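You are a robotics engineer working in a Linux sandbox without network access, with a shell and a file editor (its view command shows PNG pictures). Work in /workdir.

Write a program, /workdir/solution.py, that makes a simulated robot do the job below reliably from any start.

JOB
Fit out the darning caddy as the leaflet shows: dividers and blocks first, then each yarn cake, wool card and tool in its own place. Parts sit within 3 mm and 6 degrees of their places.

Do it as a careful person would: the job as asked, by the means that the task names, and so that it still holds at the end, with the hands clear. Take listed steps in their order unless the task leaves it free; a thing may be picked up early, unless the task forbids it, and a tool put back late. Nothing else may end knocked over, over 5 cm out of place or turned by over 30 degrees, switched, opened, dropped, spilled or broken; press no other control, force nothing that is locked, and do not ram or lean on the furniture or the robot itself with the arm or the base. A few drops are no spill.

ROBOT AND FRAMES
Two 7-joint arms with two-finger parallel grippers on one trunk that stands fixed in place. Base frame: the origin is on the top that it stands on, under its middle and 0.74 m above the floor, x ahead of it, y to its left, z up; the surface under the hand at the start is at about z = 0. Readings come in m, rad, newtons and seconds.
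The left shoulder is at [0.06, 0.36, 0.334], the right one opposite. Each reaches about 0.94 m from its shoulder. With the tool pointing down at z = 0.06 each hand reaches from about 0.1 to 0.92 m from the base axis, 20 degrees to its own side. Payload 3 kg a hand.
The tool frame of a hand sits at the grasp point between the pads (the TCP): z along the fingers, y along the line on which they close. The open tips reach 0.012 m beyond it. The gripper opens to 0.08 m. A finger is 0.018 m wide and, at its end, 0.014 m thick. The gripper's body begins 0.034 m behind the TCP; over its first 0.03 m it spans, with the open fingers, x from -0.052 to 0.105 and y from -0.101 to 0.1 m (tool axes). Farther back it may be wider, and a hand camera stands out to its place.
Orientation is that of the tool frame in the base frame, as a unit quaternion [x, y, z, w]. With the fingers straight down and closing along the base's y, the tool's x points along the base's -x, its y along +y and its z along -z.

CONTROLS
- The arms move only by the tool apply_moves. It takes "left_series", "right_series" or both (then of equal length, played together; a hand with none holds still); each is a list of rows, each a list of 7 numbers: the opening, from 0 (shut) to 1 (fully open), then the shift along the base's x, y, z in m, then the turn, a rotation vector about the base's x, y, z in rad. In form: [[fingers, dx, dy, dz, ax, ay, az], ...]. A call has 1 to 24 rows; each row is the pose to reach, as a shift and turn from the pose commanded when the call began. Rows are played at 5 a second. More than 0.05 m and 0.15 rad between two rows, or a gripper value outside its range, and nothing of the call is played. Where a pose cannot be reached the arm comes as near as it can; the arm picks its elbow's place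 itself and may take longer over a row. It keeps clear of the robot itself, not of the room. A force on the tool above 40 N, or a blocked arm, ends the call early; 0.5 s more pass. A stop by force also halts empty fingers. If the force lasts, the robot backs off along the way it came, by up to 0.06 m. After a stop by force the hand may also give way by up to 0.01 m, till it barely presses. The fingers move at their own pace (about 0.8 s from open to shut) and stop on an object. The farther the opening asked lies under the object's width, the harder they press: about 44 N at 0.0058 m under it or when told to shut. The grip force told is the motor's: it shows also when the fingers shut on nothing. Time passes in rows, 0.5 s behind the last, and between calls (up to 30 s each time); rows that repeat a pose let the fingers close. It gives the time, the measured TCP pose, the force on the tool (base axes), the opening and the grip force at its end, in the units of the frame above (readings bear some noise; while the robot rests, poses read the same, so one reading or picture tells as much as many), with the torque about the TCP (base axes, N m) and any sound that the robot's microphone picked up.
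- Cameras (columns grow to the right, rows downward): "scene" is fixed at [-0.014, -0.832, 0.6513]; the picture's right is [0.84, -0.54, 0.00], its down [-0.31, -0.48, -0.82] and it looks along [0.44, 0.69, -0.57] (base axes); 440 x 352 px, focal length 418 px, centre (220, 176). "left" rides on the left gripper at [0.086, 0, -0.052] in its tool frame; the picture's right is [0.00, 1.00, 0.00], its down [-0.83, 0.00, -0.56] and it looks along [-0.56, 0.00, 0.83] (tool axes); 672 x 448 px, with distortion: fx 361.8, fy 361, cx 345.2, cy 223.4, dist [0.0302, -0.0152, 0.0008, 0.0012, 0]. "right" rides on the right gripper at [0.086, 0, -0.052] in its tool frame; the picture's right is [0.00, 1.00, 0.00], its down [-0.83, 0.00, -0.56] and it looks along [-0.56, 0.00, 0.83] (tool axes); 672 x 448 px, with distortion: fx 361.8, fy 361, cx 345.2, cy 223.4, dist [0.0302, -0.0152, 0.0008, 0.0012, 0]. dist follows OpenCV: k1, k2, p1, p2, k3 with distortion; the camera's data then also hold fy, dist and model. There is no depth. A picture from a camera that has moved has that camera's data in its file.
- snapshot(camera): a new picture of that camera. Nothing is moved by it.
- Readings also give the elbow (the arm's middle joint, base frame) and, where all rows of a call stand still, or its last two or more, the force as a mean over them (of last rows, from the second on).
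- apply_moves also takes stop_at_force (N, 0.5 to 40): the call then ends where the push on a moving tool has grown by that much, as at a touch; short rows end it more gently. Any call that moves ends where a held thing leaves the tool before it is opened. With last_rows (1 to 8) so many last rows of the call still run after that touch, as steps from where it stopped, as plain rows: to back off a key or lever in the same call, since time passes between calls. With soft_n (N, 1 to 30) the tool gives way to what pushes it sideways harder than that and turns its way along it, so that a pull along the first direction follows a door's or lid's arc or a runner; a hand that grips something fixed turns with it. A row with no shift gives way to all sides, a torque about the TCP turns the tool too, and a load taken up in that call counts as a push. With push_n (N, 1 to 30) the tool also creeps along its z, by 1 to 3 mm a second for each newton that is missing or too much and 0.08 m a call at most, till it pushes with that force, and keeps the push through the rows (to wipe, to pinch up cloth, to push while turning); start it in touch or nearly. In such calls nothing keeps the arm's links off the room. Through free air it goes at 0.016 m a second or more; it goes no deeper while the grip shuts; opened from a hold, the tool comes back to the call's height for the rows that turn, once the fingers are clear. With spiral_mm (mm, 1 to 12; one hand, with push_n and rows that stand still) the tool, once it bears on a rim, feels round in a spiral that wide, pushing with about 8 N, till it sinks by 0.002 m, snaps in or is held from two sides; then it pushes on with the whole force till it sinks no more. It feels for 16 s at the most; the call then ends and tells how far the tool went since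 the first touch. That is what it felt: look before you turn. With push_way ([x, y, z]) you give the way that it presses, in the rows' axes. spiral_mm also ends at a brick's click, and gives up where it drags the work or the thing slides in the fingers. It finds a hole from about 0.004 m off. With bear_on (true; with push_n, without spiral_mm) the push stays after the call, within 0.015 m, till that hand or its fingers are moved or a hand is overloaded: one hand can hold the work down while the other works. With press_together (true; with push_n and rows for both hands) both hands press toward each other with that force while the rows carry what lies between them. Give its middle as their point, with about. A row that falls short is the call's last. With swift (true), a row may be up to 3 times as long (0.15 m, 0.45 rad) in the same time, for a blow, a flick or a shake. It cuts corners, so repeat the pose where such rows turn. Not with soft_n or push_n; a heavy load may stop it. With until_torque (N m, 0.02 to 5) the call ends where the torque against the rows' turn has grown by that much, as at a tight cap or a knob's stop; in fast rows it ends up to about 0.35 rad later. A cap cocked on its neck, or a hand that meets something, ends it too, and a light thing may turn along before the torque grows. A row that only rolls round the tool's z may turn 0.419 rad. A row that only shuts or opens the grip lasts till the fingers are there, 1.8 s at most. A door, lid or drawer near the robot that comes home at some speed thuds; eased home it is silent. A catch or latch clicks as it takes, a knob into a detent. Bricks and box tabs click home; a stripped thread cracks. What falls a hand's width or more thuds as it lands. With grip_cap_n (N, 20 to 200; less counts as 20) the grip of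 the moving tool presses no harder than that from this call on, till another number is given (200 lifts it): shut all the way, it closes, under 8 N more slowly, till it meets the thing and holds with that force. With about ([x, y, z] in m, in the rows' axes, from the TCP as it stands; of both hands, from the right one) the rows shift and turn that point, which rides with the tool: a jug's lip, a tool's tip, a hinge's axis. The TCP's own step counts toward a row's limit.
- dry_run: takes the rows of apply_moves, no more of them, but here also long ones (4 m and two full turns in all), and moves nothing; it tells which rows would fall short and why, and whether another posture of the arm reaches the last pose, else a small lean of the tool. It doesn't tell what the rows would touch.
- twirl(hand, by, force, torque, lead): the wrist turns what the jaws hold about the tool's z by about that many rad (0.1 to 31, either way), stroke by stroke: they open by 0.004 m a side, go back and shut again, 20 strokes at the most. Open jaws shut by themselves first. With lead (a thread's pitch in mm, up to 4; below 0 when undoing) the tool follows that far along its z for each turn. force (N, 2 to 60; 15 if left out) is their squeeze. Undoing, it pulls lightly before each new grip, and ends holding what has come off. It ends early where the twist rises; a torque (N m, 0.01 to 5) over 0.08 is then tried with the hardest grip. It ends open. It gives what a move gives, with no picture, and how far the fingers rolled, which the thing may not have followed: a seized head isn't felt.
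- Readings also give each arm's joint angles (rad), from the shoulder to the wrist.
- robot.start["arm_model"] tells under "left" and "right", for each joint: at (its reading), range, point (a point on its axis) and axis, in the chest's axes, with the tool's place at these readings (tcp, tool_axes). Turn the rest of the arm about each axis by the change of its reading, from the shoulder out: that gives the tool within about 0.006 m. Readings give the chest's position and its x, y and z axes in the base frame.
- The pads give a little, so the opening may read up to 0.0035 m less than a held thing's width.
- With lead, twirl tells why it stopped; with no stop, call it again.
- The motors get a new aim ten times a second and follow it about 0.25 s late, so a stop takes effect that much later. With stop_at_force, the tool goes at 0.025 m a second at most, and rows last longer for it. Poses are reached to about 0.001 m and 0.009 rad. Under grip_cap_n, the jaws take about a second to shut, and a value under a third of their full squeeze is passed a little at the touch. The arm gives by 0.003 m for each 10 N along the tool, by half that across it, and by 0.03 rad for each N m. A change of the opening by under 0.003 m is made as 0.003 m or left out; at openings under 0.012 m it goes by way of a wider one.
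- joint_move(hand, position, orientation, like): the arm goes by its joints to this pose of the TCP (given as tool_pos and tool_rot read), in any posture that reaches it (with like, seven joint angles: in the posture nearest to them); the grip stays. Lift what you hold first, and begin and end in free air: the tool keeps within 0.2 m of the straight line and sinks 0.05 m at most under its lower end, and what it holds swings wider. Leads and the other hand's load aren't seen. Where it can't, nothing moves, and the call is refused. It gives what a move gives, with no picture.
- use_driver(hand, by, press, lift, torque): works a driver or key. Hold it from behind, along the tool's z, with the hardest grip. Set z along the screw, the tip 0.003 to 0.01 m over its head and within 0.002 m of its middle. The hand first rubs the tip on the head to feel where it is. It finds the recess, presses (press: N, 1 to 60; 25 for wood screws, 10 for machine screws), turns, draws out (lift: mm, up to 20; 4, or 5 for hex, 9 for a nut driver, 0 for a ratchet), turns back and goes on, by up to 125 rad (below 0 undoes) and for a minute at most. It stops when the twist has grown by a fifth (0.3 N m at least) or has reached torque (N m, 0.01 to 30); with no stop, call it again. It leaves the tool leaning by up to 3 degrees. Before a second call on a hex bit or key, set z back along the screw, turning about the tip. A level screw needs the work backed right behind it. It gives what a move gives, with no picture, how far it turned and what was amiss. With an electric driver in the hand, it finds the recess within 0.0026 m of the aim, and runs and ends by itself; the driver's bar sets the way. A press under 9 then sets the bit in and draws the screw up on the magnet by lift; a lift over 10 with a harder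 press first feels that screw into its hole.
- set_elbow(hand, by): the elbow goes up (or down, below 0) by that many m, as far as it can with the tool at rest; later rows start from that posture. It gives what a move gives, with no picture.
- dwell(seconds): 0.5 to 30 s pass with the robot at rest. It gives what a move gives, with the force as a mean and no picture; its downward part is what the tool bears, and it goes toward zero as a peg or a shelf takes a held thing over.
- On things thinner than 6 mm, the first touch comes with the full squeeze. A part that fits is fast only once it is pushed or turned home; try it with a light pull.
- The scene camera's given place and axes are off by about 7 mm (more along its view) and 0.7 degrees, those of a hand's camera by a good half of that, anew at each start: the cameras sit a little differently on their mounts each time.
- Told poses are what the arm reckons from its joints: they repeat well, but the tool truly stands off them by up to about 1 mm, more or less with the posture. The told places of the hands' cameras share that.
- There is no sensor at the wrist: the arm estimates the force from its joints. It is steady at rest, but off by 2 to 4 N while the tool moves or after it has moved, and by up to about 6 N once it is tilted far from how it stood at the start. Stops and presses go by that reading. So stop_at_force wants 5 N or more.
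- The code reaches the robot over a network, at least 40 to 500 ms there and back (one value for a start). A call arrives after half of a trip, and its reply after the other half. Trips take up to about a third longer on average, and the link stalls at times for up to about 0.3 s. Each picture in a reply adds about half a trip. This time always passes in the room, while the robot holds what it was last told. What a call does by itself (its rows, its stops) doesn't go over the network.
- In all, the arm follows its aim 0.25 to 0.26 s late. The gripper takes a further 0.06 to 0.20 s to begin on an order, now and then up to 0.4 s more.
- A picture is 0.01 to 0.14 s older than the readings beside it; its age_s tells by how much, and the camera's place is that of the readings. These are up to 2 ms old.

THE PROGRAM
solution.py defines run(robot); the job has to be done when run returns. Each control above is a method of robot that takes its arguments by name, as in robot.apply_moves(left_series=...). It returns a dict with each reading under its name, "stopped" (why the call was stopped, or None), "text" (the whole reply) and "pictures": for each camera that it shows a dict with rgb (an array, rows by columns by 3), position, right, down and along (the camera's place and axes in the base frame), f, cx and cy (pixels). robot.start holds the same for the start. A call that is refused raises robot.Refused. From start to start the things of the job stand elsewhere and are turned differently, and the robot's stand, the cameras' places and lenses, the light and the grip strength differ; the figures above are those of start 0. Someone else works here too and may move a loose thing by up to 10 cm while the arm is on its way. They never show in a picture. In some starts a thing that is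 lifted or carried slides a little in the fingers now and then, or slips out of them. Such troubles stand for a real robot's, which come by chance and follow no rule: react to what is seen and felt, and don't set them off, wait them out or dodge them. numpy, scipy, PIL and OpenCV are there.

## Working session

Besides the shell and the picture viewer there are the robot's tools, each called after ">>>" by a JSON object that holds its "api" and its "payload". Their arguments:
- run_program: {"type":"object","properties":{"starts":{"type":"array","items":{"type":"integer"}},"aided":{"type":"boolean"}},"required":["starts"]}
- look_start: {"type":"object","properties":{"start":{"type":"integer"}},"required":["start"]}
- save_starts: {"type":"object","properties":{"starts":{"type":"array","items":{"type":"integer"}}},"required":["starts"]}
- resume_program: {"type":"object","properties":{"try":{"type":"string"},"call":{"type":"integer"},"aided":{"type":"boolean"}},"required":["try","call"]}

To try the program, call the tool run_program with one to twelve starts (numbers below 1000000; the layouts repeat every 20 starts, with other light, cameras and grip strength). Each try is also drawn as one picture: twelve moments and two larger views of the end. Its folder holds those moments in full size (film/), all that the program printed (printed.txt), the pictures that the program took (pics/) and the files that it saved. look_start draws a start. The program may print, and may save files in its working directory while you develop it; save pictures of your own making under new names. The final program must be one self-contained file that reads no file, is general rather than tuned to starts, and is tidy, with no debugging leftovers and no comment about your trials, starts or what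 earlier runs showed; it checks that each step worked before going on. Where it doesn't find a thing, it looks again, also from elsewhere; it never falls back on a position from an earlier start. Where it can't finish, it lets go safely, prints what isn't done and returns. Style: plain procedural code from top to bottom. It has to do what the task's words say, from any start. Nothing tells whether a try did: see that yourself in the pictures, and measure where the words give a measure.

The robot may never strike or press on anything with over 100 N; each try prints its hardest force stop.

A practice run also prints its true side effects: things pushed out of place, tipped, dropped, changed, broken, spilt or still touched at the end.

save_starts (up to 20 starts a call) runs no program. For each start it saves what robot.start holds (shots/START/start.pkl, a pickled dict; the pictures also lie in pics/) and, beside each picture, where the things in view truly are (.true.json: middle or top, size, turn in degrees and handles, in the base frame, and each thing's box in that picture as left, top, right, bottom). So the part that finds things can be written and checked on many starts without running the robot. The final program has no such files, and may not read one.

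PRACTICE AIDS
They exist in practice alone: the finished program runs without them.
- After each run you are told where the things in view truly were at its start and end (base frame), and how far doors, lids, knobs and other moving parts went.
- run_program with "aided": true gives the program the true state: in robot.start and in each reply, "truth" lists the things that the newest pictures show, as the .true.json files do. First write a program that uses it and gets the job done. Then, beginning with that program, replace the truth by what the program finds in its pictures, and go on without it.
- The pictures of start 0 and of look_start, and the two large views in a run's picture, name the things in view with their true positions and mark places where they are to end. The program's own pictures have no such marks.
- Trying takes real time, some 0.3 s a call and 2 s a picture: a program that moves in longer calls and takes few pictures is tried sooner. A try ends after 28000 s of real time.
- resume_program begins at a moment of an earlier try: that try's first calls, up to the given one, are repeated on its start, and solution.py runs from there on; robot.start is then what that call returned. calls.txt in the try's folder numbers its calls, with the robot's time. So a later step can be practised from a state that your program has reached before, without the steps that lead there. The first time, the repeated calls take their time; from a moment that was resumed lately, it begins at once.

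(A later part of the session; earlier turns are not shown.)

```bash
cd /workdir && sed -n 24,238p src/p2_vision.py
```

```text
    maps = cv2.initUndistortRectifyMap(lens, np.array(picture["dist"]), None, lens, rgb.shape[1::-1],
                                       cv2.CV_32FC1)
    rgb = cv2.remap(rgb, *maps, cv2.INTER_CUBIC, borderMode=cv2.BORDER_REPLICATE)
    told = told_camera(picture)
    own = hand_solids(told @ inverse(HANDS[side]["mount"]), HANDS[side]["opening"], 1.5, "fingers")
    others = [solid for other, hand in HANDS.items() if other != side
              for solid in hand_solids(hand["tool"], hand["opening"], 1.5)]
    return {"side": side, "rgb": cv2.GaussianBlur(np.clip(rgb, 0, 255), (0, 0), 0.7), "lens": lens,
            "told": told, "error": np.eye(4), "hands": own + others, "colours": {}}


def camera_of(view):
    return view["told"] @ HANDS[view["side"]]["fix"] @ view["error"]


def project(view, points):
    """Pixels and depths of points."""
    local = carry(inverse(camera_of(view)), points) @ view["lens"].T
    depth = np.maximum(local[..., 2], 1)
    return local[..., :2] / depth[..., None], depth


def framed(view, pixels, margin=5):
    return np.all((pixels > margin) & (pixels < np.array(view["rgb"].shape[1::-1]) - margin), axis=-1)


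def sample(image, pixels, method=cv2.INTER_LINEAR):
    return cv2.remap(image, pixels.astype(np.float32), None, method, borderMode=cv2.BORDER_REPLICATE)


def ramp(values, low, high):
    return np.clip((values - low) / (high - low), 0, 1)


def colour_map(view, colour):
    """How well each pixel agrees with a colour, from 0 to 1."""
    if colour not in view["colours"]:
        balanced = cv2.GaussianBlur(view["rgb"], (0, 0), 0.6) * HANDS[view["side"]]["gains"] / 255
        hue, saturation, value = cv2.split(cv2.cvtColor(balanced.astype(np.float32), cv2.COLOR_RGB2HSV))
        if colour == "dark":
            result = ramp(saturation * value, 0.12, 0.07) * ramp(value, 0.6, 0.45)
        elif colour == "white":
            result = (ramp(saturation + 0.35 * value, 0.64, 0.5)
                      * (0.6 * ramp(value, 0.12, 0.24) + 0.4 * ramp(value, 0.3, 0.55)))
        else:
            middle, stray, least, most, chroma = HUES[colour]
            result = (ramp(np.abs(wrapped(hue - middle)), 1.3 * stray, 0.7 * stray)
                      * ramp(saturation, least - 0.06, least + 0.06) * ramp(saturation, most + 0.06, most - 0.06)
                      * ramp(saturation * value, 0.7 * chroma, 1.2 * chroma))
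        if f"shaded {colour}" in HUES:
            result = np.maximum(result, colour_map(view, f"shaded {colour}"))
        view["colours"][colour] = result.astype(np.float32)
    return view["colours"][colour]


# ---------------------------------------------------------------- what hides what

def solids_of(name, frame=None):
    frame = WORLD[name] if frame is None else frame
    return [(frame @ pose(middle), half, is_round) for middle, half, is_round in shape_of(name)["solids"]]


def hand_solids(tool, opening, margin=0.0, part="all"):
    boxes = hand_boxes(opening)[-6 if part == "fingers" else 0:]
    return [(tool @ pose(corners.mean(axis=0)), np.ptp(corners, axis=0) / 2 + margin, False)
            for corners in boxes]


def crossings(eye, points, solid):
    """How far along the way from the eye to each point the solid begins and ends, from 0 to 1."""
    frame, half, is_round = solid
    start = (eye - frame[:3, 3]) @ frame[:3, :3]
    run = (points - eye) @ frame[:3, :3] + 1e-9
    first, second = (-half - start) / run, (half - start) / run
    near, far = np.minimum(first, second).max(axis=1), np.maximum(first, second).min(axis=1)
    if is_round:
        square = np.sum(run[:, :2] ** 2, axis=1)
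        closest = -(run[:, :2] @ start[:2]) / square
        chord = np.sqrt(np.maximum(closest ** 2 - (start[:2] @ start[:2] - half[0] ** 2) / square, 0))
        near, far = np.maximum(near, closest - chord), np.minimum(far, closest + chord)
    return np.maximum(near, 0), far


def in_sight(eye, points, name, hands):
    """Which points of a thing neither its own parts, nor other things, nor the hands hide."""
    clear = np.ones(len(points), bool)
    if len(points) == 0:
        return clear
    distance = length(points - eye)
    axis = unit(points.mean(axis=0) - eye)
    cone = np.arccos(np.clip(unit(points - eye) @ axis, -1, 1).min())
    solids = [(solid, other == name) for other in WORLD for solid in solids_of(other)]
    for solid, own in solids + [(solid, False) for solid in hands]:
        toward, size = solid[0][:3, 3] - eye, length(solid[1])
        if np.radians(angle_between(toward, axis)) - np.arcsin(min(1, size / length(toward))) < cone:
            near, far = crossings(eye, points, solid)
            blocked = (np.minimum(far, 1) - near) * distance > (0.2 if own else 1.0)
            clear &= ~(blocked & ((far < 1 - 0.5 / distance) | (not own)))
    return clear


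# ---------------------------------------------------------------- fitting shapes to edges

def seen_edges(view, name):
    """The edge samples of a thing that a view should show, or None."""
    frame, edges = WORLD[name], shape_of(name)["edges"]
    eye = camera_of(view)[:3, 3]
    sight = carry(inverse(frame), eye) - edges[:, :3]
    facing = np.einsum("nij,nj->ni", edges[:, 6:12].reshape(-1, 2, 3), unit(sight))
    widths = np.where(facing > 0, edges[:, 12:14] * facing * view["lens"][0, 0] / length(sight)[:, None], 99)
    widths = widths.min(axis=1)
    outline = (facing[:, 0] > 0) != (facing[:, 1] > 0)
    crease = (facing > 0).all(axis=1) & (edges[:, 14] == 0) & (widths > 2.5)
    points = carry(frame, edges[:, :3])
    pixels, depth = project(view, points)
    steep = np.abs(np.sum(unit(sight) * edges[:, 3:6], axis=1)) < 0.97
    keep = np.flatnonzero((outline | crease) & steep & framed(view, pixels) & (depth > 40))
    keep = keep[in_sight(eye, points[keep], name, view["hands"])]
    if len(keep) < 4:
        return None
    edges, points, pixels, depth = edges[keep], points[keep], pixels[keep], depth[keep]
    along = unit(project(view, points + 0.1 * edges[:, 3:6] @ frame[:3, :3].T)[0] - pixels)
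    across = along[:, ::-1] * (-1, 1)
    lens = view["lens"] @ camera_of(view)[:3, :3].T
    pull = (across @ lens[:2] - np.sum(across * pixels, axis=1)[:, None] * lens[2]) / depth[:, None]
    outward = (edges[:, 6:9] + edges[:, 9:12]) @ frame[:3, :3].T
    sign = np.where(np.sum(pull * outward, axis=1) < 0, -1, 1)[:, None]
    blurred = outline[keep] & (edges[:, 14] == 0) & (widths[keep] > 0.6) & (widths[keep] < 2.5)
    return {"points": points, "pixels": pixels, "along": along, "across": sign * across, "pull": sign * pull,
            "outline": outline[keep], "weight": np.where(blurred, 0.3, 1.0)}


def edge_profiles(view, name, seen, reach):
    """Offsets across the edges in pixels, the contrast there, and how well the colours fit an edge."""
    offsets = np.arange(-reach - 2, reach + 2.25, 0.5)
    line = seen["pixels"][:, None] + offsets[:, None] * seen["across"][:, None]
    rgb = np.mean([sample(view["rgb"], line + shift * seen["along"][:, None], cv2.INTER_CUBIC)
                   for shift in (-1.2, 0, 1.2)], axis=0)
    contrast = length(rgb[:, 5:-3] - rgb[:, 3:-5])
    agrees = sample(colour_map(view, COLOUR[name]), line)
    inside, outside = agrees[:, :-8], agrees[:, 8:]
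    if COLOUR[name] == "wood":
        fits = 0.3 + 0.7 * np.where(seen["outline"][:, None], inside, np.maximum(inside, outside))
    else:
        fits = np.where(seen["outline"][:, None], 0.15 + 0.85 * ramp(inside - outside, 0, 0.6),
                        0.5 * np.minimum(inside, outside))
    return offsets[4:-4], contrast, fits


def edge_evidence(contrast, fits):
    """High only on the crests of the contrast."""
    crest = contrast / (ndimage.maximum_filter1d(contrast, 7, axis=1) + 0.5)
    return fits * crest ** 2 * contrast ** 2 / (contrast ** 2 + 25)


def edge_offsets(view, name, seen, reach):
    """Where the picture shows each edge, and how far that can be trusted."""
    offsets, contrast, fits = edge_profiles(view, name, seen, reach)
    before, at, after = contrast[:, :-2], contrast[:, 1:-1], contrast[:, 2:]
    merit = ((at >= before) & (at > after)) * np.sqrt(at) * fits[:, 1:-1]
    best = np.arange(len(at)), np.argmax(merit * np.exp(-1.4 * (offsets[1:-1] / reach) ** 2), axis=1)
    shift = 0.25 * (before - after)[best] / np.minimum((before - 2 * at + after)[best], -1e-6)
    trust = (merit[best] > 0) * ramp(at[best], 2.5, 14) * fits[:, 1:-1][best] * seen["weight"]
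    return offsets[1:-1][best[1]] + np.clip(shift, -0.3, 0.3), trust


def leverage(seen, frame):
    """How many pixels each edge moves for each mm and degree that it moves in a frame."""
    moment = np.cross(seen["points"] - frame[:3, 3], seen["pull"]) * np.pi / 180
    return np.hstack([seen["pull"] @ frame[:3, :3], moment @ frame[:3, :3]])


def carrier_of(part):
    """The caddy, block or stand in which a part sits, if any."""
    if part in PLACED:
        return SEAT[part][0]
    if part in WORLD and not holder_of(part) and WORLD[part][2, 2] > 0.97:
        return next((home for home in homes_of(part) if distances(WORLD[part][None, :3, 3], solids_of(home)) < 0), None)
    return None


def with_riders(name):
    """A thing and all that sits in it."""
    carries = name not in SEAT or "block" in name
    return [name] + [rider for part in SEAT if carries and carrier_of(part) == name for rider in with_riders(part)]


def frame_of(name):
    """The frame in which a thing's play is given: the tool's if it is held, else level at its middle."""
    if holder_of(name):
        return HANDS[holder_of(name)]["tool"]
    return pose(middle_of(name)) @ spun(bearing(WORLD[name][:3, 0]))


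def nudge(name, frame, change):
    motion = frame @ pose(change[:3], change[3:]) @ inverse(frame)
    for rider in with_riders(name):
        WORLD[rider] = motion @ WORLD[rider]


def rough_fit(views, name, play):
    """Breed poses within the play from those that match best, and keep the very best."""
    frame, total, play = frame_of(name), np.zeros(6), np.array(play, float)
    for share in (1, 0.3):
        tables = []
        for view, rider in itertools.product(views, with_riders(name)):
            seen = seen_edges(view, rider)
            if seen:
                seen = {key: value[::1 + len(value) // 200] for key, value in seen.items()}
                levers = leverage(seen, frame)
                spread = np.sqrt(np.mean(np.sum((levers * play * share) ** 2, axis=1)))
                reach = int(np.clip(3.5 * spread, 4, 70))
                evidence = edge_evidence(*edge_profiles(view, rider, seen, reach)[1:]) * seen["weight"][:, None]
                evidence = ndimage.gaussian_filter1d(evidence, max(1, spread / 3), axis=1)
                evidence[:, [0, -1]] = 0
```

```bash
cd /workdir && cat src/p3_motion.py src/p4_survey.py
```

```text
# ---------------------------------------------------------------- driving the arms

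SHOULDERS = {"left": np.array([60.0, 360, 334]), "right": np.array([60.0, -360, 334])}
OUTWARD = {"left": 1, "right": -1}
OTHER = {"left": "right", "right": "left"}
FULL_OPENING = 80.0
WRIST_ROOM = 65.0
DOWN = pose(turn=(0, 180, 0))


def tool_pose(point, yaw, pitch=0):
    """Fingers down; at yaw 0 the camera is on the robot's side, and a pitch makes it look more steeply."""
    return pose(point) @ spun(yaw) @ pose(turn=(0, pitch, 0)) @ DOWN


def note(reply):
    """Take over the readings of a reply; what a hand holds moves with it."""
    for side, hand in HANDS.items():
        hand["tool"] = pose(1000 * np.array(reply[f"{side}_tool_pos"]))
        hand["tool"][:3, :3] = Rotation.from_quat(reply[f"{side}_tool_rot"]).as_matrix()
        hand["opening"] = 1000 * reply[f"{side}_opening"]
        hand["force"] = np.array(reply[f"{side}_force"])
        hand["elbow"] = 1000 * np.array(reply[f"{side}_elbow"])
        if hand["holds"]:
            WORLD[hand["holds"]] = hand["tool"] @ hand["grasp"]
    return reply


def check_loads():
    for hand in HANDS.values():
        if hand["holds"] and hand["opening"] < 0.4 * hand["width"]:
            name, hand["holds"] = hand["holds"], None
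            raise RuntimeError(f"the {name} slipped out of the fingers")


def rows_for(side, poses):
    aim, fingers = HANDS[side]["aim"], HANDS[side]["fingers"] / FULL_OPENING
    return [[float(value) for value in (fingers, *(frame[:3, 3] - aim[:3, 3]) / 1000,
                                        *np.radians(turn_of(frame @ inverse(aim))))] for frame in poses]


def play(robot, side, poses, **options):
    """Lead a hand through poses; tells whether it got through without a stop."""
    hand, through = HANDS[side], True
    for first in range(0, len(poses), 22):
        batch = poses[first:first + 22]
        reply = note(robot.apply_moves(**{f"{side}_series": rows_for(side, batch)}, **options))
        through = not reply["stopped"] and "out of reach" not in reply["text"]
        hand["aim"] = batch[-1] if through else hand["tool"]
        if not through:
            break
    check_loads()
    return through


def straight(start, goal, step):
    """The poses on the straight way to a goal, so many mm apart."""
    shift, turn = goal[:3, 3] - start[:3, 3], turn_of(goal @ inverse(start))
    count = int(max(length(shift) / step, length(turn) / min(7, step))) + 1
    return [pose(share * shift) @ turned(start, share * turn, start[:3, 3])
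            for share in np.arange(1, count + 1) / count]


def glide(robot, side, goal, step, **options):
    return play(robot, side, straight(HANDS[side]["aim"], goal, step), **options)


def rest(robot, seconds=1.0):
    note(robot.dwell(seconds=seconds))
    check_loads()


def set_fingers(robot, side, opening, **options):
    HANDS[side]["fingers"] = float(np.clip(opening, 0, FULL_OPENING))
    play(robot, side, [HANDS[side]["aim"]] * 2, **options)


def shift_hand(robot, side, motion):
    """Make a small, exact move. The joints stick, so the hand hops up and comes down to its new aim."""
    aim = motion @ HANDS[side]["aim"]
    play(robot, side, [pose(share * np.array([1.5, 1.5, 5])) @ turned(aim, share * UP, aim[:3, 3])
                       for share in (1, 1, 0.6, 0.3, 0.1, 0)])
    rest(robot, 0.6)


def take_view(robot, side):
    return make_view(side, robot.snapshot(camera=side)["pictures"][side])


# ---------------------------------------------------------------- keeping clear

def polar(side, tool):
    """A tool pose as the shoulder has it: reach, direction, height, twist of the wrist, and two leans."""
    offset, upright = tool[:3, 3] - SHOULDERS[side], tool @ inverse(DOWN)
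    quaternion = Rotation.from_matrix(upright[:3, :3]).as_quat()
    yaw = 2 * np.degrees(np.arctan2(quaternion[2], quaternion[3]))
    twist = wrapped(yaw - bearing(offset) + 45 * OUTWARD[side])
    return np.array([length(offset[:2]), bearing(offset), tool[2, 3], twist, *turn_of(spun(-yaw) @ upright)[:2]])


def from_polar(side, values):
    reach, direction, height, twist, *lean = values
    point = SHOULDERS[side] * (1, 1, 0) + reach * heading(direction) + height * UP
    return pose(point) @ spun(twist + direction - 45 * OUTWARD[side]) @ pose(turn=(*lean, 0)) @ DOWN


def wrist_of(side, tool):
    """The wrist lies behind the hand and off its axis, on the side that faces the shoulder's foot."""
    flange = tool[:3, 3] - 207 * tool[:3, 2]
    back = (SHOULDERS[side] - flange) * (1, 1, 0)
    return flange + 88 * unit(back - (back @ tool[:3, 2]) * tool[:3, 2])


def strain(side, tool):
    """0 for a pose that comes easily to an arm, 1 for one at the end of its range."""
    arm = wrist_of(side, tool) - SHOULDERS[side]
    bend = angle_between(tool[:3, 2], unit(arm) - 0.6 * UP)
    return max(0, (290 - length(arm[:2])) / 90, (length(arm) - 640) / 65,
               (abs(polar(side, tool)[3]) - 110) / 45, (bend - 95) / 30)


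def reachable(robot, side, poses):
    """Ask the robot whether the arm can follow these poses."""
    picks = np.unique(np.linspace(0, len(poses) - 1, 24).round().astype(int))
    reply = robot.dry_run(**{f"{side}_series": rows_for(side, [poses[index] for index in picks])})
    return f"{side} hand would fall short" not in reply


def world_cloud(without=()):
    """Points on all things, and on the sides of the prop under the leaflet."""
    clouds = [carry(frame, shape_of(name)["cloud"]) for name, frame in WORLD.items() if name not in ("board", *without)]
    if "leaflet" in WORLD:
        rims = carry(WORLD["leaflet"], lattice(range(0, 323, 8), (-210, 210), [0]))
        clouds += [rims * (1, 1, share) for share in np.linspace(0, 1, 25)]
    return np.vstack([np.zeros((0, 3))] + clouds)


def wall():
    """How far ahead the arms may go: the leaflet's top edge stands at the wall."""
    return carry(WORLD["leaflet"], (323, 0, 0))[0] if "leaflet" in WORLD else 715.0


def floor_under(points):
    if "board" not in WORLD:
        return np.full(points.shape[:-1], BOARD_TOP)
    local = carry(inverse(WORLD["board"]), points)[..., :2]
    return BOARD_TOP * np.all(np.abs(local) < SHAPES["board"]["half"][:2] + 3, axis=-1)


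def hand_corners(tool, opening):
    return carry(tool, np.array(hand_boxes(opening))[:, lattice(*[(0, 1)] * 3).astype(int), (0, 1, 2)])


def hand_gap(tool, opening, cloud, most=20):
    """The least distance from a hand to the table, the wall and a cloud of points, up to a limit."""
    corners = hand_corners(tool, opening)
    gap = min(most, np.min(corners[..., 2] - floor_under(corners)), wall() - corners[..., 0].max())
    spans = np.stack([corners.min(axis=1) - most, corners.max(axis=1) + most], axis=1)
    cloud = cloud[within(cloud, [(spans.min(axis=(0, 1)), spans.max(axis=(0, 1)))])]
    for (low, high), span in zip(hand_boxes(opening), spans):
        near = carry(inverse(tool), cloud[within(cloud, [span])])
        beyond = np.maximum(low - near, near - high)
        gap = np.min(length(np.maximum(beyond, 0)) + np.minimum(beyond.max(axis=1), 0), initial=gap)
    return gap


def wrist_balls(side, tool):
    """Centres of balls that cover the wrist joint and the forearm's end."""
    wrist = wrist_of(side, tool)
    return wrist + np.outer((-75, 0, 75), unit(np.cross(tool[:3, 2], wrist - tool[:3, 3])))


def wrist_is_clear(side, tool, cloud):
    balls = wrist_balls(side, tool)
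    near = cloud[within(cloud, [(balls.min(axis=0) - WRIST_ROOM, balls.max(axis=0) + WRIST_ROOM)])]
    gaps = [*length(near[:, None] - balls).ravel(), *(balls[:, 2] - BOARD_TOP), *(wall() - balls[:, 0])]
    return min(gaps) > WRIST_ROOM


def is_free(side, tool, cloud):
    return hand_gap(tool, FULL_OPENING, cloud) > 15 and wrist_is_clear(side, tool, cloud)


def part_gap(name, frame):
    """The least distance from a part in this pose to anything else."""
    points = shape_of(name)["cloud"]
    points = carry(frame, points[::1 + len(points) // 500])
    solids = [solid for other in WORLD if other != name for solid in solids_of(other)
              if length(solid[0][:2, 3] - frame[:2, 3]) < length(solid[1]) + 130]
    return min(distances(points, solids).min(), points[:, 2].min())


def arm_balls(side, tool, elbow=None):
    """Centres of balls, 45 mm in radius, that cover a hand and its forearm."""
    wrist = wrist_of(side, tool)
    elbow = (wrist + SHOULDERS[side]) / 2 + 220 * UP if elbow is None else elbow
    hand = [(0, y, z) for y in (-70, -25, 25, 70) for z in (-75, -15 - abs(y) / 2)]
    hand += [(70, 0, -60), *[(x, y, z) for x in (-20, 20) for y in (-20, 20) for z in (-130, -185, -240)]]
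    forearm = np.linspace(wrist, elbow, 8)[:, None] + 22 * lattice((-1, 1), (-1, 1), (0,))
    return np.vstack([carry(tool, hand), forearm.reshape(-1, 3)])


def arms_gap(side, tool):
    other = HANDS[OTHER[side]]
    return length(arm_balls(side, tool)[:, None] - arm_balls(OTHER[side], other["tool"], other["elbow"])).min() - 90


def route(side, start, goal):
    """The lowest way that keeps hand and load clear of things: up, round the shoulder, and down."""
    hand = HANDS[side]
    cloud = world_cloud([hand["holds"]])
    first, last = polar(side, start), polar(side, goal)
    change = np.abs(last - first)
    count = int(max(length(np.array([change[0], change[2], np.radians(change[1]) * max(first[0], last[0])])) / 35,
                    (change[1] + change[3] + length(change[4:])) / 7)) + 1
    opening = max(hand["opening"], hand["fingers"])

    def clear(tool):
        back = pose((-20, 0, 0)) if foremost(tool) > wall() - 20 else np.eye(4)
        return (hand_gap(back @ tool, opening, cloud) > 14 and wrist_is_clear(side, back @ tool, cloud)
                and not (hand["holds"] and part_gap(hand["holds"], tool @ hand["grasp"]) < 18))

    def foremost(tool):
        return max(hand_corners(tool, opening)[..., 0].max(), wrist_balls(side, tool)[:, 0].max() + WRIST_ROOM)

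    values = np.linspace(first, last, count + 1)
    for row in values[1:-1]:
        while foremost(from_polar(side, row)) > wall() - 15:
            row[0] -= 5
    hanging = carry(hand["grasp"], shape_of(hand["holds"])["cloud"])[:, 2].max() if hand["holds"] else 12
    height = max(min(first[2], last[2]), 320 * ("leaflet" not in WORLD), (100 + hanging) * (count > 2))
    for index in range(count + 1):
        while height < 440 and not clear(raised(from_polar(side, values[index]), max(0, height - values[index, 2]))):
            height += 8
    values[:, 2] = np.maximum(values[:, 2], height)
    across = [from_polar(side, row) for row in values]
    return [*straight(start, across[0], 25), *[step for pair in zip(across, across[1:]) for step in straight(*pair, 45)],
            *straight(across[-1], goal, 25)]


def parking(side):
    return tool_pose((340, 640 * OUTWARD[side], 350), 20 * OUTWARD[side])


def make_way(robot, side, way):
    """Park the other hand if it stands too near to the way that a hand is to take."""
    other = OTHER[side]
    if min(arms_gap(side, tool) for tool in way) < min(25, arms_gap(side, way[0]) - 3):
        if not play(robot, other, route(other, HANDS[other]["aim"], parking(other))):
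            raise RuntimeError(f"the {other} hand is in the way")


def travel(robot, side, goal):
    """Bring a hand to a pose in free air."""
    way = route(side, HANDS[side]["aim"], goal)
    make_way(robot, side, way)
    if not play(robot, side, way):
        raise RuntimeError(f"the {side} hand was stopped on its way")


def viewpoints(side, point, distance, pitches):
    """Tool poses from which a hand's camera has a point in the free part of its picture."""
    for yaw, pitch in itertools.product(range(0, 360, 15), pitches):
        tool = tool_pose((0, 0, 0), yaw, pitch)
        camera = tool @ HANDS[side]["mount"]
        yield pose(point - carry(camera, (0, -0.08 * distance, distance))) @ tool


def look_from(robot, side, tool):
    travel(robot, side, tool)
    rest(robot)
    return take_view(robot, side)


# ---------------------------------------------------------------- finding the things

# How far a pose may be off: along x, y, z and about them.
LEVEL_PLAY = (3, 3, 0.5, 0.15, 0.15, 2)
STANDING_PLAY = (2, 2, 0.5, 1.5, 1.5, 3)
LOOSE_PLAY = (3, 3, 4, 8, 8, 8)

UPRIGHT = (0, 0, 0)
STAND_FLOOR = 13.0
LEDGES = (6, 25, 45, 63)      # about the heights of the board, the stands, the caddy's rim and what is in the caddy
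# The support that leaves no doubt about a part.
CERTAIN = {"cake": 0.6, "mushroom": 0.66, "card": 0.6, "tool": 0.45, "needle case": 0.5,
           **dict.fromkeys(("long divider", "short divider", "slotted block", "drilled block"), 0.72)}


def tilt_of(name):
    return angle_between(WORLD[name][:3, 2], UP)


def is_lying(frame):
    return frame[2, 2] < 0.65


def fallen_tilts(name):
    if KIND[name] in ROUND:
        return [(0, 102 if KIND[name] == "mushroom" else 90, 0)]
    if KIND[name] in FLAT:
        return [(90, 0, 0)]
    return [(90, 0, 0), (0, 90, 0), (180, 0, 0)]


def ground(views, name):
    """Take a loose part that is nearly upright to be exactly so, and a lying cake to have tipped off the board."""
    frame, floor = WORLD[name], floor_under(WORLD[name][:3, 3])
    if tilt_of(name) < 7 and abs(frame[2, 3] - floor) < 5:
        WORLD[name] = pose((*middle_of(name)[:2], floor)) @ spun(bearing(frame[:3, 0]))
        fit(views, {name: (2, 2, 0.2, 0.2, 0.2, 3)})
    elif KIND[name] == "cake" and is_lying(frame) and "board" in WORLD:
        outward = (carry(inverse(WORLD["board"]), middle_of(name)) / SHAPES["board"]["half"])[:2] ** 5
        if frame[:2, 2] @ outward < 0:
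            WORLD[name] = turned(frame, 180 * frame[:3, 0], middle_of(name))


def find(views, name, middle=(450, 0), span=(300, 640), fallen=False, least=SURE):
    """Search the views for a thing round a point, and give its support. A fallen part may lie in any way."""
    kind = KIND[name]
    if kind in ("board", "basket", "leaflet"):
        tilt = (0, -55, 0) if kind == "leaflet" else UPRIGHT
        rests = resting(name, [tilt], [0], range(-12, 13, 2))
        return locate(views, name, [rests], middle, span, (4, 4, 0.3, 0.1, 0.1, 1.5), least)
    if name not in SEAT:
        return locate(views, name, [resting(name, [UPRIGHT], [BOARD_TOP])], middle, span, LEVEL_PLAY, least)
    if kind in IN_STANDS and not fallen:
        return locate(views, name, [resting(name, [UPRIGHT], [STAND_FLOOR])], middle, span, STANDING_PLAY, least)
    tilts = [UPRIGHT] + [(0, 20, 0), *fallen_tilts(name)] * (kind in ROUND)
    if fallen:
        tilts = [UPRIGHT, *fallen_tilts(name), *[np.multiply(fallen_tilts(name)[0], share) for share in (0.25, 0.6)]]
    families = [resting(name, [tilt], [floor]) for tilt in tilts for floor in LEDGES[:4 if fallen else 1]]
    score = locate(views, name, families, middle, span, LOOSE_PLAY, least)
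    if score:
        ground(views, name)
    return score


def overviews(robot, places=((375, 430), (375, 220), (375, 0))):
    """Views from high up: each empty hand takes them on its own side."""
    tool = tool_pose((0, 0, 0), 0, 25)
    return [look_from(robot, side, pose((x, y * OUTWARD[side], 440) - (tool @ hand["mount"])[:3, 3]) @ tool)
            for side, hand in HANDS.items() if not hand["holds"] for x, y in places]


def look_at(robot, side, point, distance, pitch, yaw):
    """A view of a point, from as near the wished yaw as the arm can have it."""
    tools = [tool for tool in viewpoints(side, point, distance, (pitch, pitch + 20)) if strain(side, tool) < 0.9]
    cloud = world_cloud()
    for tool in sorted(tools, key=lambda tool: length(turn_of(tool @ inverse(tool_pose(point, yaw, pitch)))))[:8]:
        if is_free(side, tool, cloud) and reachable(robot, side, route(side, HANDS[side]["aim"], tool)):
            return [look_from(robot, side, tool)]
    return []


def calibrate(views):
    """Find the caddy in each view of one camera by itself, and from that how the camera truly sits on its hand."""
    known, scores = dict(WORLD), []
    rests = resting("caddy", [UPRIGHT], [BOARD_TOP], bearing(known["caddy"][:3, 0]) + np.arange(-2, 3))
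    for view in views:
        locate([view], "caddy", [rests], middle_of("caddy"), (30, 30), (3, 3, 6, 0.6, 0.6, 1.5), SURE)
        scores.append(refine([view], "caddy", (3, 3, 4, 0.5, 0.5, 1)) * (len(seen_skin(view, "caddy")) > 60))
        blame_view(view, "caddy", known)
    trusted = [view for view, score in zip(views, scores) if score > 0.7 * max(scores)]
    fit(trusted, {"caddy": (20, 20, 0.7, 0.1, 0.1, 5)}, exact=(), calibrate=True)
    for view in views:
        view["error"] = np.eye(4)
        view.pop("field", None)
    fit(views, {"caddy": (5, 5, 0.7, 0.1, 0.1, 2)}, exact=(), calibrate=True)


def face_label(views):
    """Turn the caddy's pose so that its x points away from the side that bears the label."""
    paper = []
    for end in (-1, 1):
        points = carry(WORLD["caddy"], lattice([72.1 * end], range(-25, 26, 5), range(14, 27, 4)))
        shares = [0]
        for view in views:
            eye, pixels = camera_of(view)[:3, 3], project(view, points)[0]
            if end * unit(eye - points[0]) @ WORLD["caddy"][:3, 0] > 0.25 and framed(view, pixels).all():
                colours = sample(view["rgb"], pixels[None])[0] * HANDS[view["side"]]["gains"]
                shares.append(np.median(colours.min(axis=1) / (colours.max(axis=1) + 1)))
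        paper.append(max(shares))
    if paper[1] > paper[0] + 0.15 and paper[0] > 0:
        WORLD["caddy"] = WORLD["caddy"] @ spun(180)


def survey(robot):
    """Look the table over, calibrate both cameras on the caddy, and find all things."""
    for side in sorted(HANDS, key=lambda side: -HANDS[side]["tool"][1, 3] * OUTWARD[side]):
        travel(robot, side, parking(side))
    wide = overviews(robot)
    if not find(wide, "caddy"):
        wide += overviews(robot, ((450, 330), (450, 110)))
        if not find(wide, "caddy"):
            raise RuntimeError("the caddy is not to be seen")
    find(wide, "leaflet", (680, 0), (200, 450))
    near = [view for side in ("right", "left") for yaw, pitch in ((0, 30), (0, 0), (80, 10), (160, 10))
            for view in look_at(robot, side, middle_of("caddy"), 270, pitch, -yaw * OUTWARD[side])]
    places = []
    for side in HANDS:
        calibrate([view for view in wide + near if view["side"] == side])
        places.append(WORLD["caddy"][:3, 3].copy())
    WORLD["caddy"] = pose((places[0] - places[1]) / 2) @ WORLD["caddy"]
    fit(wide + near, {"caddy": (0.3, 0.3, 0.3, 0.05, 0.05, 0.1)}, exact=())
    if find(wide, "leaflet", (680, 0), (200, 450)):
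        for side in HANDS:
            balance_colours(wide + near, side)
    face_label(near)
    for name in ("board", "card stand", "tool stand"):
        find(wide, name)
    find(wide, "basket", (400, 650), (200, 200))
    for name in ("slotted block", "drilled block", "rack"):
        find(wide + near, name)
    for name in SEAT:
        if name not in WORLD:
            look_for(robot, wide, name)


def look_closely(robot, point):
    """Views of a point from several sides, by the nearer hand that is free."""
    side = min(HANDS, key=lambda side: (bool(HANDS[side]["holds"]), -OUTWARD[side] * point[1]))
    return [view for yaw in (0, 80, 160) for view in look_at(robot, side, point, 250, 10, -yaw * OUTWARD[side])]


def look_for(robot, views, name):
    """Find a part in the views at hand, else by closer looks at its stands, else by new overviews."""
    certain = CERTAIN[KIND[name]]
    near_home = (middle_of("rack"), (60, 60)) if homes_of(name) == ["rack"] else ()
    score = find(views, name, *near_home)
    if score < certain:
        score = find(views, name, fallen=True, least=max(score, SURE)) or score
    for home in homes_of(name):
        if score < certain:
            closer = look_closely(robot, middle_of(home) + 30 * UP)
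            score = find(closer, name, middle_of(home), (110, 110), least=max(score, SURE)) or score
    if score < certain:
        views = overviews(robot, ((400, 520), (450, 330), (450, 110), (330, 60)))
        score = find(views, name, fallen=True, least=max(score, SURE)) or score
    if score and tilt_of(name) > 7:
        closer = look_closely(robot, middle_of(name))
        if len(closer) > 1 and not find(closer, name, middle_of(name), (40, 40), fallen=True):
            del WORLD[name]
    return name in WORLD


def in_view(views, name):
    """Whether the views show enough of a thing to tell if it is there."""
    return any(seen and len(seen["points"]) > 25 and len(seen_skin(view, name)) > 25
               for view in views for seen in [seen_edges(view, name)])


def follow_changes(views, names):
    """Look for those of the loose things that the views do not show where they were."""
    for name in names:
        if name in WORLD and name not in PLACED and not holder_of(name) and in_view(views, name):
            known = dict(WORLD)
            gone = support(views, name) < SURE and refine(views, name, STANDING_PLAY) < SURE
            WORLD.update(known)
            if gone:
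                find(views, name, middle_of(name), (125, 125), least=1.8 * SURE)


def look_again(robot, name):
    """After a surprise: look the table over, and find the part that is being worked on afresh."""
    views = overviews(robot)
    if not holder_of(name):
        WORLD.pop(name, None)
    follow_changes(views, ["caddy", *STANDS, *SEAT])
    return name in WORLD or look_for(robot, views, name)
```

```bash
cd /workdir && sed -n 1,270p src/p5_job.py
```

```text
# ---------------------------------------------------------------- choosing a grip

# The ways to take each kind: the width in the fingers, the spot on the part (x, z), and the hand's yaw.
GRIPS = {"long divider": [(4, 0, 42, 0), (40, 0, 47, 90)],
         "short divider": [(4, 0, 41, 0), (4, 17, 32, 0), (4, -17, 32, 0), (25, 0, 47, 90)],
         "slotted block": [(54, 0, 44, 0), (58, 0, 44, 90)], "drilled block": [(54, 0, 44, 0), (58, 0, 44, 90)],
         "cake": [(49, 0, 44.5, 0)], "mushroom": [(19, 0, 66, 0)], "card": [(3, 0, 64, 0)],
         "tool": [(12, 0, 57, 0)], "needle case": [(16, 0, 65, 0)]}
# For parts that lie: the width, the spot along the axis, the yaw, and how far under the spot the finger tips may go.
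LYING_GRIPS = {"long divider": [(40, 43, 90, -0.5)], "short divider": [(25, 42, 90, -0.5)], "card": [(44, 54, 90, 0.8)],
               "slotted block": [(54, 28, 0, -4), (58, 28, 90, -3), (54, 14, 0, 6), (58, 14, 90, 6)],
               "cake": [(49, 30, 0, 22), (49, 40, 0, 22)], "mushroom": [(19, 62, 0, 12), (19, 72, 0, 12), (50, 8, 0, 22)],
               "tool": [(12, 50, 0, 3.5)], "needle case": [(16, 60, 0, 5.5)]}
LYING_GRIPS["drilled block"] = LYING_GRIPS["slotted block"]
NEARLY_UPRIGHT = pose((0, 0, 4), (0, -15, 0))


def steadied(name):
    """The pose for which a grip is chosen: upright if the part nearly is, a round one with its y level."""
    frame = WORLD[name]
    if tilt_of(name) < 6 or carrier_of(name):
        pivot = (10 if carrier_of(name) else GRIPS[KIND[name]][0][2]) * UP
        return pose(carry(frame, pivot) - pivot) @ spun(bearing(frame[:3, 0]))
    if KIND[name] in ROUND:
        return frame @ spun(bearing(frame[2, :2]))
    return frame


def spin_between(frame, other):
    """The turn about its own z that brings a pose nearest to another."""
    relative = inverse(frame) @ other
    return np.degrees(np.arctan2(relative[1, 0] - relative[0, 1], relative[0, 0] + relative[1, 1]))


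def off_floor(tool, depth):
    """A tool pose, raised till its finger tips are clear of the floor and at most so deep under where it was."""
    tips = carry(tool, lattice((-9, 9), (-25, 25), [12]))
    lowest = carry(tool, lattice((-9, 9), [0], [12]))[:, 2].min()
    return raised(tool, max(0, 2.5 + np.max(floor_under(tips) - tips[:, 2]), tool[2, 3] - depth - lowest))


def grips_of(name, start):
    """Tool poses in the frame of a part, each with the width that the fingers meet and its cost."""
    kind, grips = KIND[name], []
    if not is_lying(start):
        turns = np.arange(0, 360, 7.5 if kind in ROUND else 180)
        grips += [(tool_pose((x, 0, z), yaw + turn, pitch), width, abs(pitch) / 20 + (kind in FLAT and yaw == 90))
                  for (width, x, z, yaw), turn, pitch in itertools.product(GRIPS[kind], turns, range(-40, 41, 10))]
    if start[2, 2] < 0.9:
        for (width, z, yaw, depth), turn, pitch in itertools.product(LYING_GRIPS[kind], (0, 180), range(-180, 180, 5)):
            tool = start @ tool_pose(z * UP, yaw + turn, pitch)
            if tool[2, 2] < -0.5:
                grips.append((inverse(start) @ off_floor(tool, depth), width, 1 + tool[2, 2]))
    return [option for option in grips if (start @ option[0])[2, 2] < -0.5]


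def seat_of(name, frame=None):
    """A part's place, in that turn about its axis which looks the same and is nearest to its pose."""
    holder, place = SEAT[name]
    seat = WORLD[holder] @ place
    if KIND[name] == "short divider" and "long divider" in PLACED:
        slack = carry(inverse(WORLD["caddy"]), carry(WORLD["long divider"], (place[1, 3] * np.sign(
            WORLD["long divider"][:3, 0] @ WORLD["caddy"][:3, 1]), 0, 0))) - place[:3, 3]
        seat = WORLD["caddy"] @ pose(np.clip(slack, -0.6, 0.6) * (0.5, 0.5, 0)) @ place
    spin = spin_between(seat, WORLD[name] if frame is None else frame)
    if KIND[name] in ROUND:
        return seat @ spun(spin)
    return seat @ spun(180 * (abs(spin) > 90 and KIND[name] != "drilled block"))


def spins_of(name):
    kind = KIND[name]
    return np.arange(0, 360, 7.5) if kind in ROUND else [0] if kind == "drilled block" else [0, 180]


def room_at(name, points):
    return distances(points + 10 * UP, [solid for other in WORLD if other not in (name, "board")
                                        for solid in solids_of(other)])


def free_spots(name):
    """Points on the open board for a part, well apart from each other, the best first."""
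    points = carry(WORLD["board"], lattice(range(-135, 136, 15), range(-405, 406, 15), [0])) * (1, 1, 0)
    points, spots = points + BOARD_TOP * UP, []
    room = room_at(name, points)
    for index in np.argsort(length(points - middle_of(name)) - 6 * np.minimum(room, 120)):
        if room[index] > 50 and all(length(points[index] - other) > 65 for other in [middle_of(name), *spots]):
            spots.append(points[index])
    return spots[:12]


def finger_room(tool, width, spares, cloud):
    """The cost of having open fingers round a part there, and the opening that suits."""
    for cost, spare in enumerate(spares):
        opening = float(np.clip(width + spare, 12.5, FULL_OPENING))
        gap = hand_gap(tool, opening, cloud, 8)
        if gap > 1.2:
            return 0.5 * cost + (8 - gap) / 8, opening
    return np.inf, None


def effort(side, tool, cloud):
    """The cost of bringing a hand to a pose; endless if the arm cannot, or if its wrist has no room."""
    load = strain(side, tool)
    if load > 1.1 or not wrist_is_clear(side, tool, cloud):
        return np.inf
    crossing = max(0, -OUTWARD[side] * tool[1, 3]) / 250
    return max(1.5 * load, 9 * load - 4.5) + crossing + abs(polar(side, tool)[3]) / 400


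def alike(first, second):
    change = inverse(first) @ second
    return length(turn_of(change)) < 12 and length(change[:3, 3]) < 50


def takings(name, start, grips):
    """The ways in which either hand can take a part in a pose."""
    cloud, own = world_cloud([name]), raised(np.eye(4), 500)
    for grip, width, grip_cost in grips:
        efforts = {side: effort(side, start @ grip, cloud) for side in HANDS}
        if min(efforts.values()) < np.inf and hand_gap(own @ grip, width + 7, carry(own, shape_of(name)["cloud"])) > 0.3:
            cost, opening = finger_room(start @ grip, width, (24, 14, 7), cloud)
            for side in HANDS:
                misses = sum(miss["name"] == name and miss["side"] == side and alike(miss["grip"], grip) for miss in MISSES)
                if cost + efforts[side] < np.inf:
                    yield {"name": name, "side": side, "start": start, "grip": grip, "width": width, "opening": opening,
                           "cost": cost + efforts[side] + grip_cost + misses}


def ending(side, tool, width, drops, cloud):
    """What it costs a hand to let go in a pose, how far above it that has to be, and the opening."""
    load = effort(side, tool, cloud)
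    for drop in drops if load < np.inf else []:
        cost, release = finger_room(raised(tool, drop), width, (14, 8, 4), cloud)
        if cost < np.inf:
            return load + cost + drop / 4, drop, release
    return np.inf, None, None


def plans_for(name, goals, final):
    """All ways to take a part and let it go at one of the goals (pose and cost), the best first."""
    cloud, start = world_cloud([name]), steadied(name)
    plans, endings = [], {}
    for taking, (goal, goal_cost) in itertools.product(takings(name, start, grips_of(name, start)), goals):
        tool = goal @ taking["grip"]
        key = (taking["side"], *np.round(tool.ravel(), 2))
        if key not in endings:
            endings[key] = ending(taking["side"], tool, taking["width"], (0, 4, 8, 12) if final else (0,), cloud)
        cost, drop, release = endings[key]
        plans.append({**taking, "cost": taking["cost"] + cost + goal_cost, "goal": goal, "drop": drop,
                      "release": release, "final": final})
    return sorted((plan for plan in plans if plan["cost"] < np.inf), key=lambda plan: plan["cost"])


def plans_to_seat(name):
    """Only the parts that cannot stand alone go straight from lying to their places."""
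    if is_lying(WORLD[name]) and KIND[name] not in IN_STANDS:
        return []
    keeps_turn = KIND[name] in IN_STANDS and "divider" not in name
    return plans_for(name, [(seat_of(name) @ spun(spin), keeps_turn * (spin != 0)) for spin in spins_of(name)], True)


def plans_to_stand(name):
    """A lying part may be let go a little short of upright: it rights itself."""
    if KIND[name] in IN_STANDS:
        return []
    stances = [(np.eye(4), 0), (NEARLY_UPRIGHT, 1)][:1 + (KIND[name] in ROUND and is_lying(WORLD[name]))]
    return plans_for(name, [(pose(spot) @ spun(spin) @ stance, 0.05 * rank + cost) for stance, cost in stances
                            for rank, spot in enumerate(free_spots(name)) for spin in range(0, 360, 30)], False)


def plans_to_lay(name):
    """A part that lies where it cannot be stood up is first laid where it can."""
    if tilt_of(name) < 25:
        return []
    is_round, goals = KIND[name] in ROUND, []
    stance = raised(NEARLY_UPRIGHT if is_round else np.eye(4), BOARD_TOP)
    rests = resting(name, fallen_tilts(name)[:2], [0], range(0, 360, 30 if is_round else 45))
    for spot, rest, spin in itertools.product(free_spots(name)[:12 if is_round else 6], rests, (0, 180)[is_round:]):
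        goal = pose(spot) @ rest @ spun(spin)
        grips = [option for option in grips_of(name, goal) for tool in [stance @ option[0]]
                 if tool[2, 2] < -0.45 and hand_gap(tool, FULL_OPENING, np.zeros((0, 3))) > 8]
        costs = [taking["cost"] for taking in takings(name, goal, grips)]
        if costs and part_gap(name, raised(goal, 10)) > 9:
            goals.append((goal, min(costs) + 3 / len(costs)))
    return plans_for(name, goals, False)


def without_flaw(robot, plans):
    """Ask the robot about the first plan; if it falls short, leave out all plans with the same flaw."""
    side, take, leave = plans[0]["side"], *(plans[0][end] @ plans[0]["grip"] for end in ("start", "goal"))
    stops = [HANDS[side]["aim"], raised(take, 110), take, raised(take, 110), raised(leave, 110), leave]
    way = [from_polar(side, row) for first, last in zip(stops, stops[1:])
           for row in np.linspace(polar(side, first), polar(side, last), 5)[1:]]
    make_way(robot, side, way)
    for end, tool, count in (("start", take, 12), ("goal", leave, 20)):
        if not reachable(robot, side, way[:count]):
            return [plan for plan in plans if plan["side"] != side or not alike(plan[end] @ plan["grip"], tool)]
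    return plans


def choose_plan(robot, name):
    """A plan that ends in the part's place if there is one, else one that leaves it handier on the board."""
    for planner in (plans_to_seat, plans_to_stand, plans_to_lay):
        plans = planner(name)
        while plans:
            plan, plans = plans[0], without_flaw(robot, plans)
            if plans and plans[0] is plan:
                return plan
    raise RuntimeError(f"neither hand can take the {name} as it lies")


# ---------------------------------------------------------------- taking a part

def still_there(view, name):
    """Measure a loose part, and its stand, afresh in a close view; tells whether it is where it was thought to be."""
    known, stand, kind = dict(WORLD), carrier_of(name), KIND[name]
    play = ((0.7, 1.5, 0.2, 3.5, 0.2, 0.3) if stand and kind in FLAT else (1, 1, 0.2, 1, 1, 3) if stand
            else (2, 2, 1, 2, 2, 4) if tilt_of(name) > 3 else (2, 2, 0.2, 0.2, 0.2, 3))
    if not stand or polish([view], stand, (3, 3, 0.3, 0.1, 0.1, 1.5)) > 2 * SURE:
        refine([view], name, play)
        least = SURE if kind == "card" else 0.55 * CERTAIN[kind]
        if polish([view], name, play) > least and length(WORLD[name][:3, 3] - known[name][:3, 3]) < 10:
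            return True
    WORLD.update(known)
    return False


def take(robot, name, plan):
    side = plan["side"]
    hand, start = HANDS[side], steadied(name)
    hand["fingers"] = max(plan["opening"], 30)
    travel(robot, side, raised(start @ plan["grip"], 50))
    set_fingers(robot, side, plan["opening"])
    view = take_view(robot, side)
    if not still_there(view, name):
        raise RuntimeError(f"the {name} is not where it was")
    follow_changes([view], [other for other in SEAT if KIND[other] not in IN_STANDS])
    target = steadied(name) @ spun(spin_between(steadied(name), start) * (KIND[name] in ROUND)) @ plan["grip"]
    if hand_gap(target, plan["opening"], world_cloud([name])) < 0.3:
        raise RuntimeError(f"there is no room for the fingers round the {name}")
    glide(robot, side, raised(target, 30), 10)
    if not glide(robot, side, target, 4, stop_at_force=9):
        raise RuntimeError(f"the fingers met something on their way to the {name}")
    if KIND[name] in IN_STANDS and is_lying(WORLD[name]):
        glide(robot, side, raised(target, -4.5), 0.7, stop_at_force=5)
    set_fingers(robot, side, 0, grip_cap_n=30)
    if not plan["width"] - 3.5 < hand["opening"] < plan["width"] + 4 or hand["opening"] < 1:
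        raise RuntimeError(f"the fingers did not close on the {name}")
    hand.update(holds=name, width=plan["width"], grasp=inverse(plan["grip"]), plan=plan)
    WORLD[name] = hand["tool"] @ hand["grasp"]
    glide(robot, side, raised(hand["aim"], 30), 5)


# ---------------------------------------------------------------- putting a part in its place

IN_HAND_PLAY = (2.5, 0.8, 2.5, 1, 3, 0.5)
SLIDING_PLAYS = (IN_HAND_PLAY, (3, 0.8, 7, 2, 4, 0.5), (7, 0.8, 7, 1, 5, 0.5), (4, 0.8, 5, 2, 12, 0.5))
TRACKING_PLAY = (0.8, 0.4, 0.8, 0.6, 1.5, 0.3)
SEATED_PLAY = (1.5, 1.5, 1.5, 2.5, 2.5, 0.7)
# How well the foot of each kind is lined up before it goes down.
FINE = {"long divider": 0.6, "short divider": 0.6, "slotted block": 0.8, "drilled block": 0.8, "cake": 1.0,
        "mushroom": 1.0, "card": 0.6, "tool": 0.45, "needle case": 0.45}


def foot_offsets(name):
    """For the corners of a part's foot: how far they are from their places, in the axes of the place."""
    half = shape_of(name)["half"] * (0.3 if KIND[name] in ROUND else 1)
```

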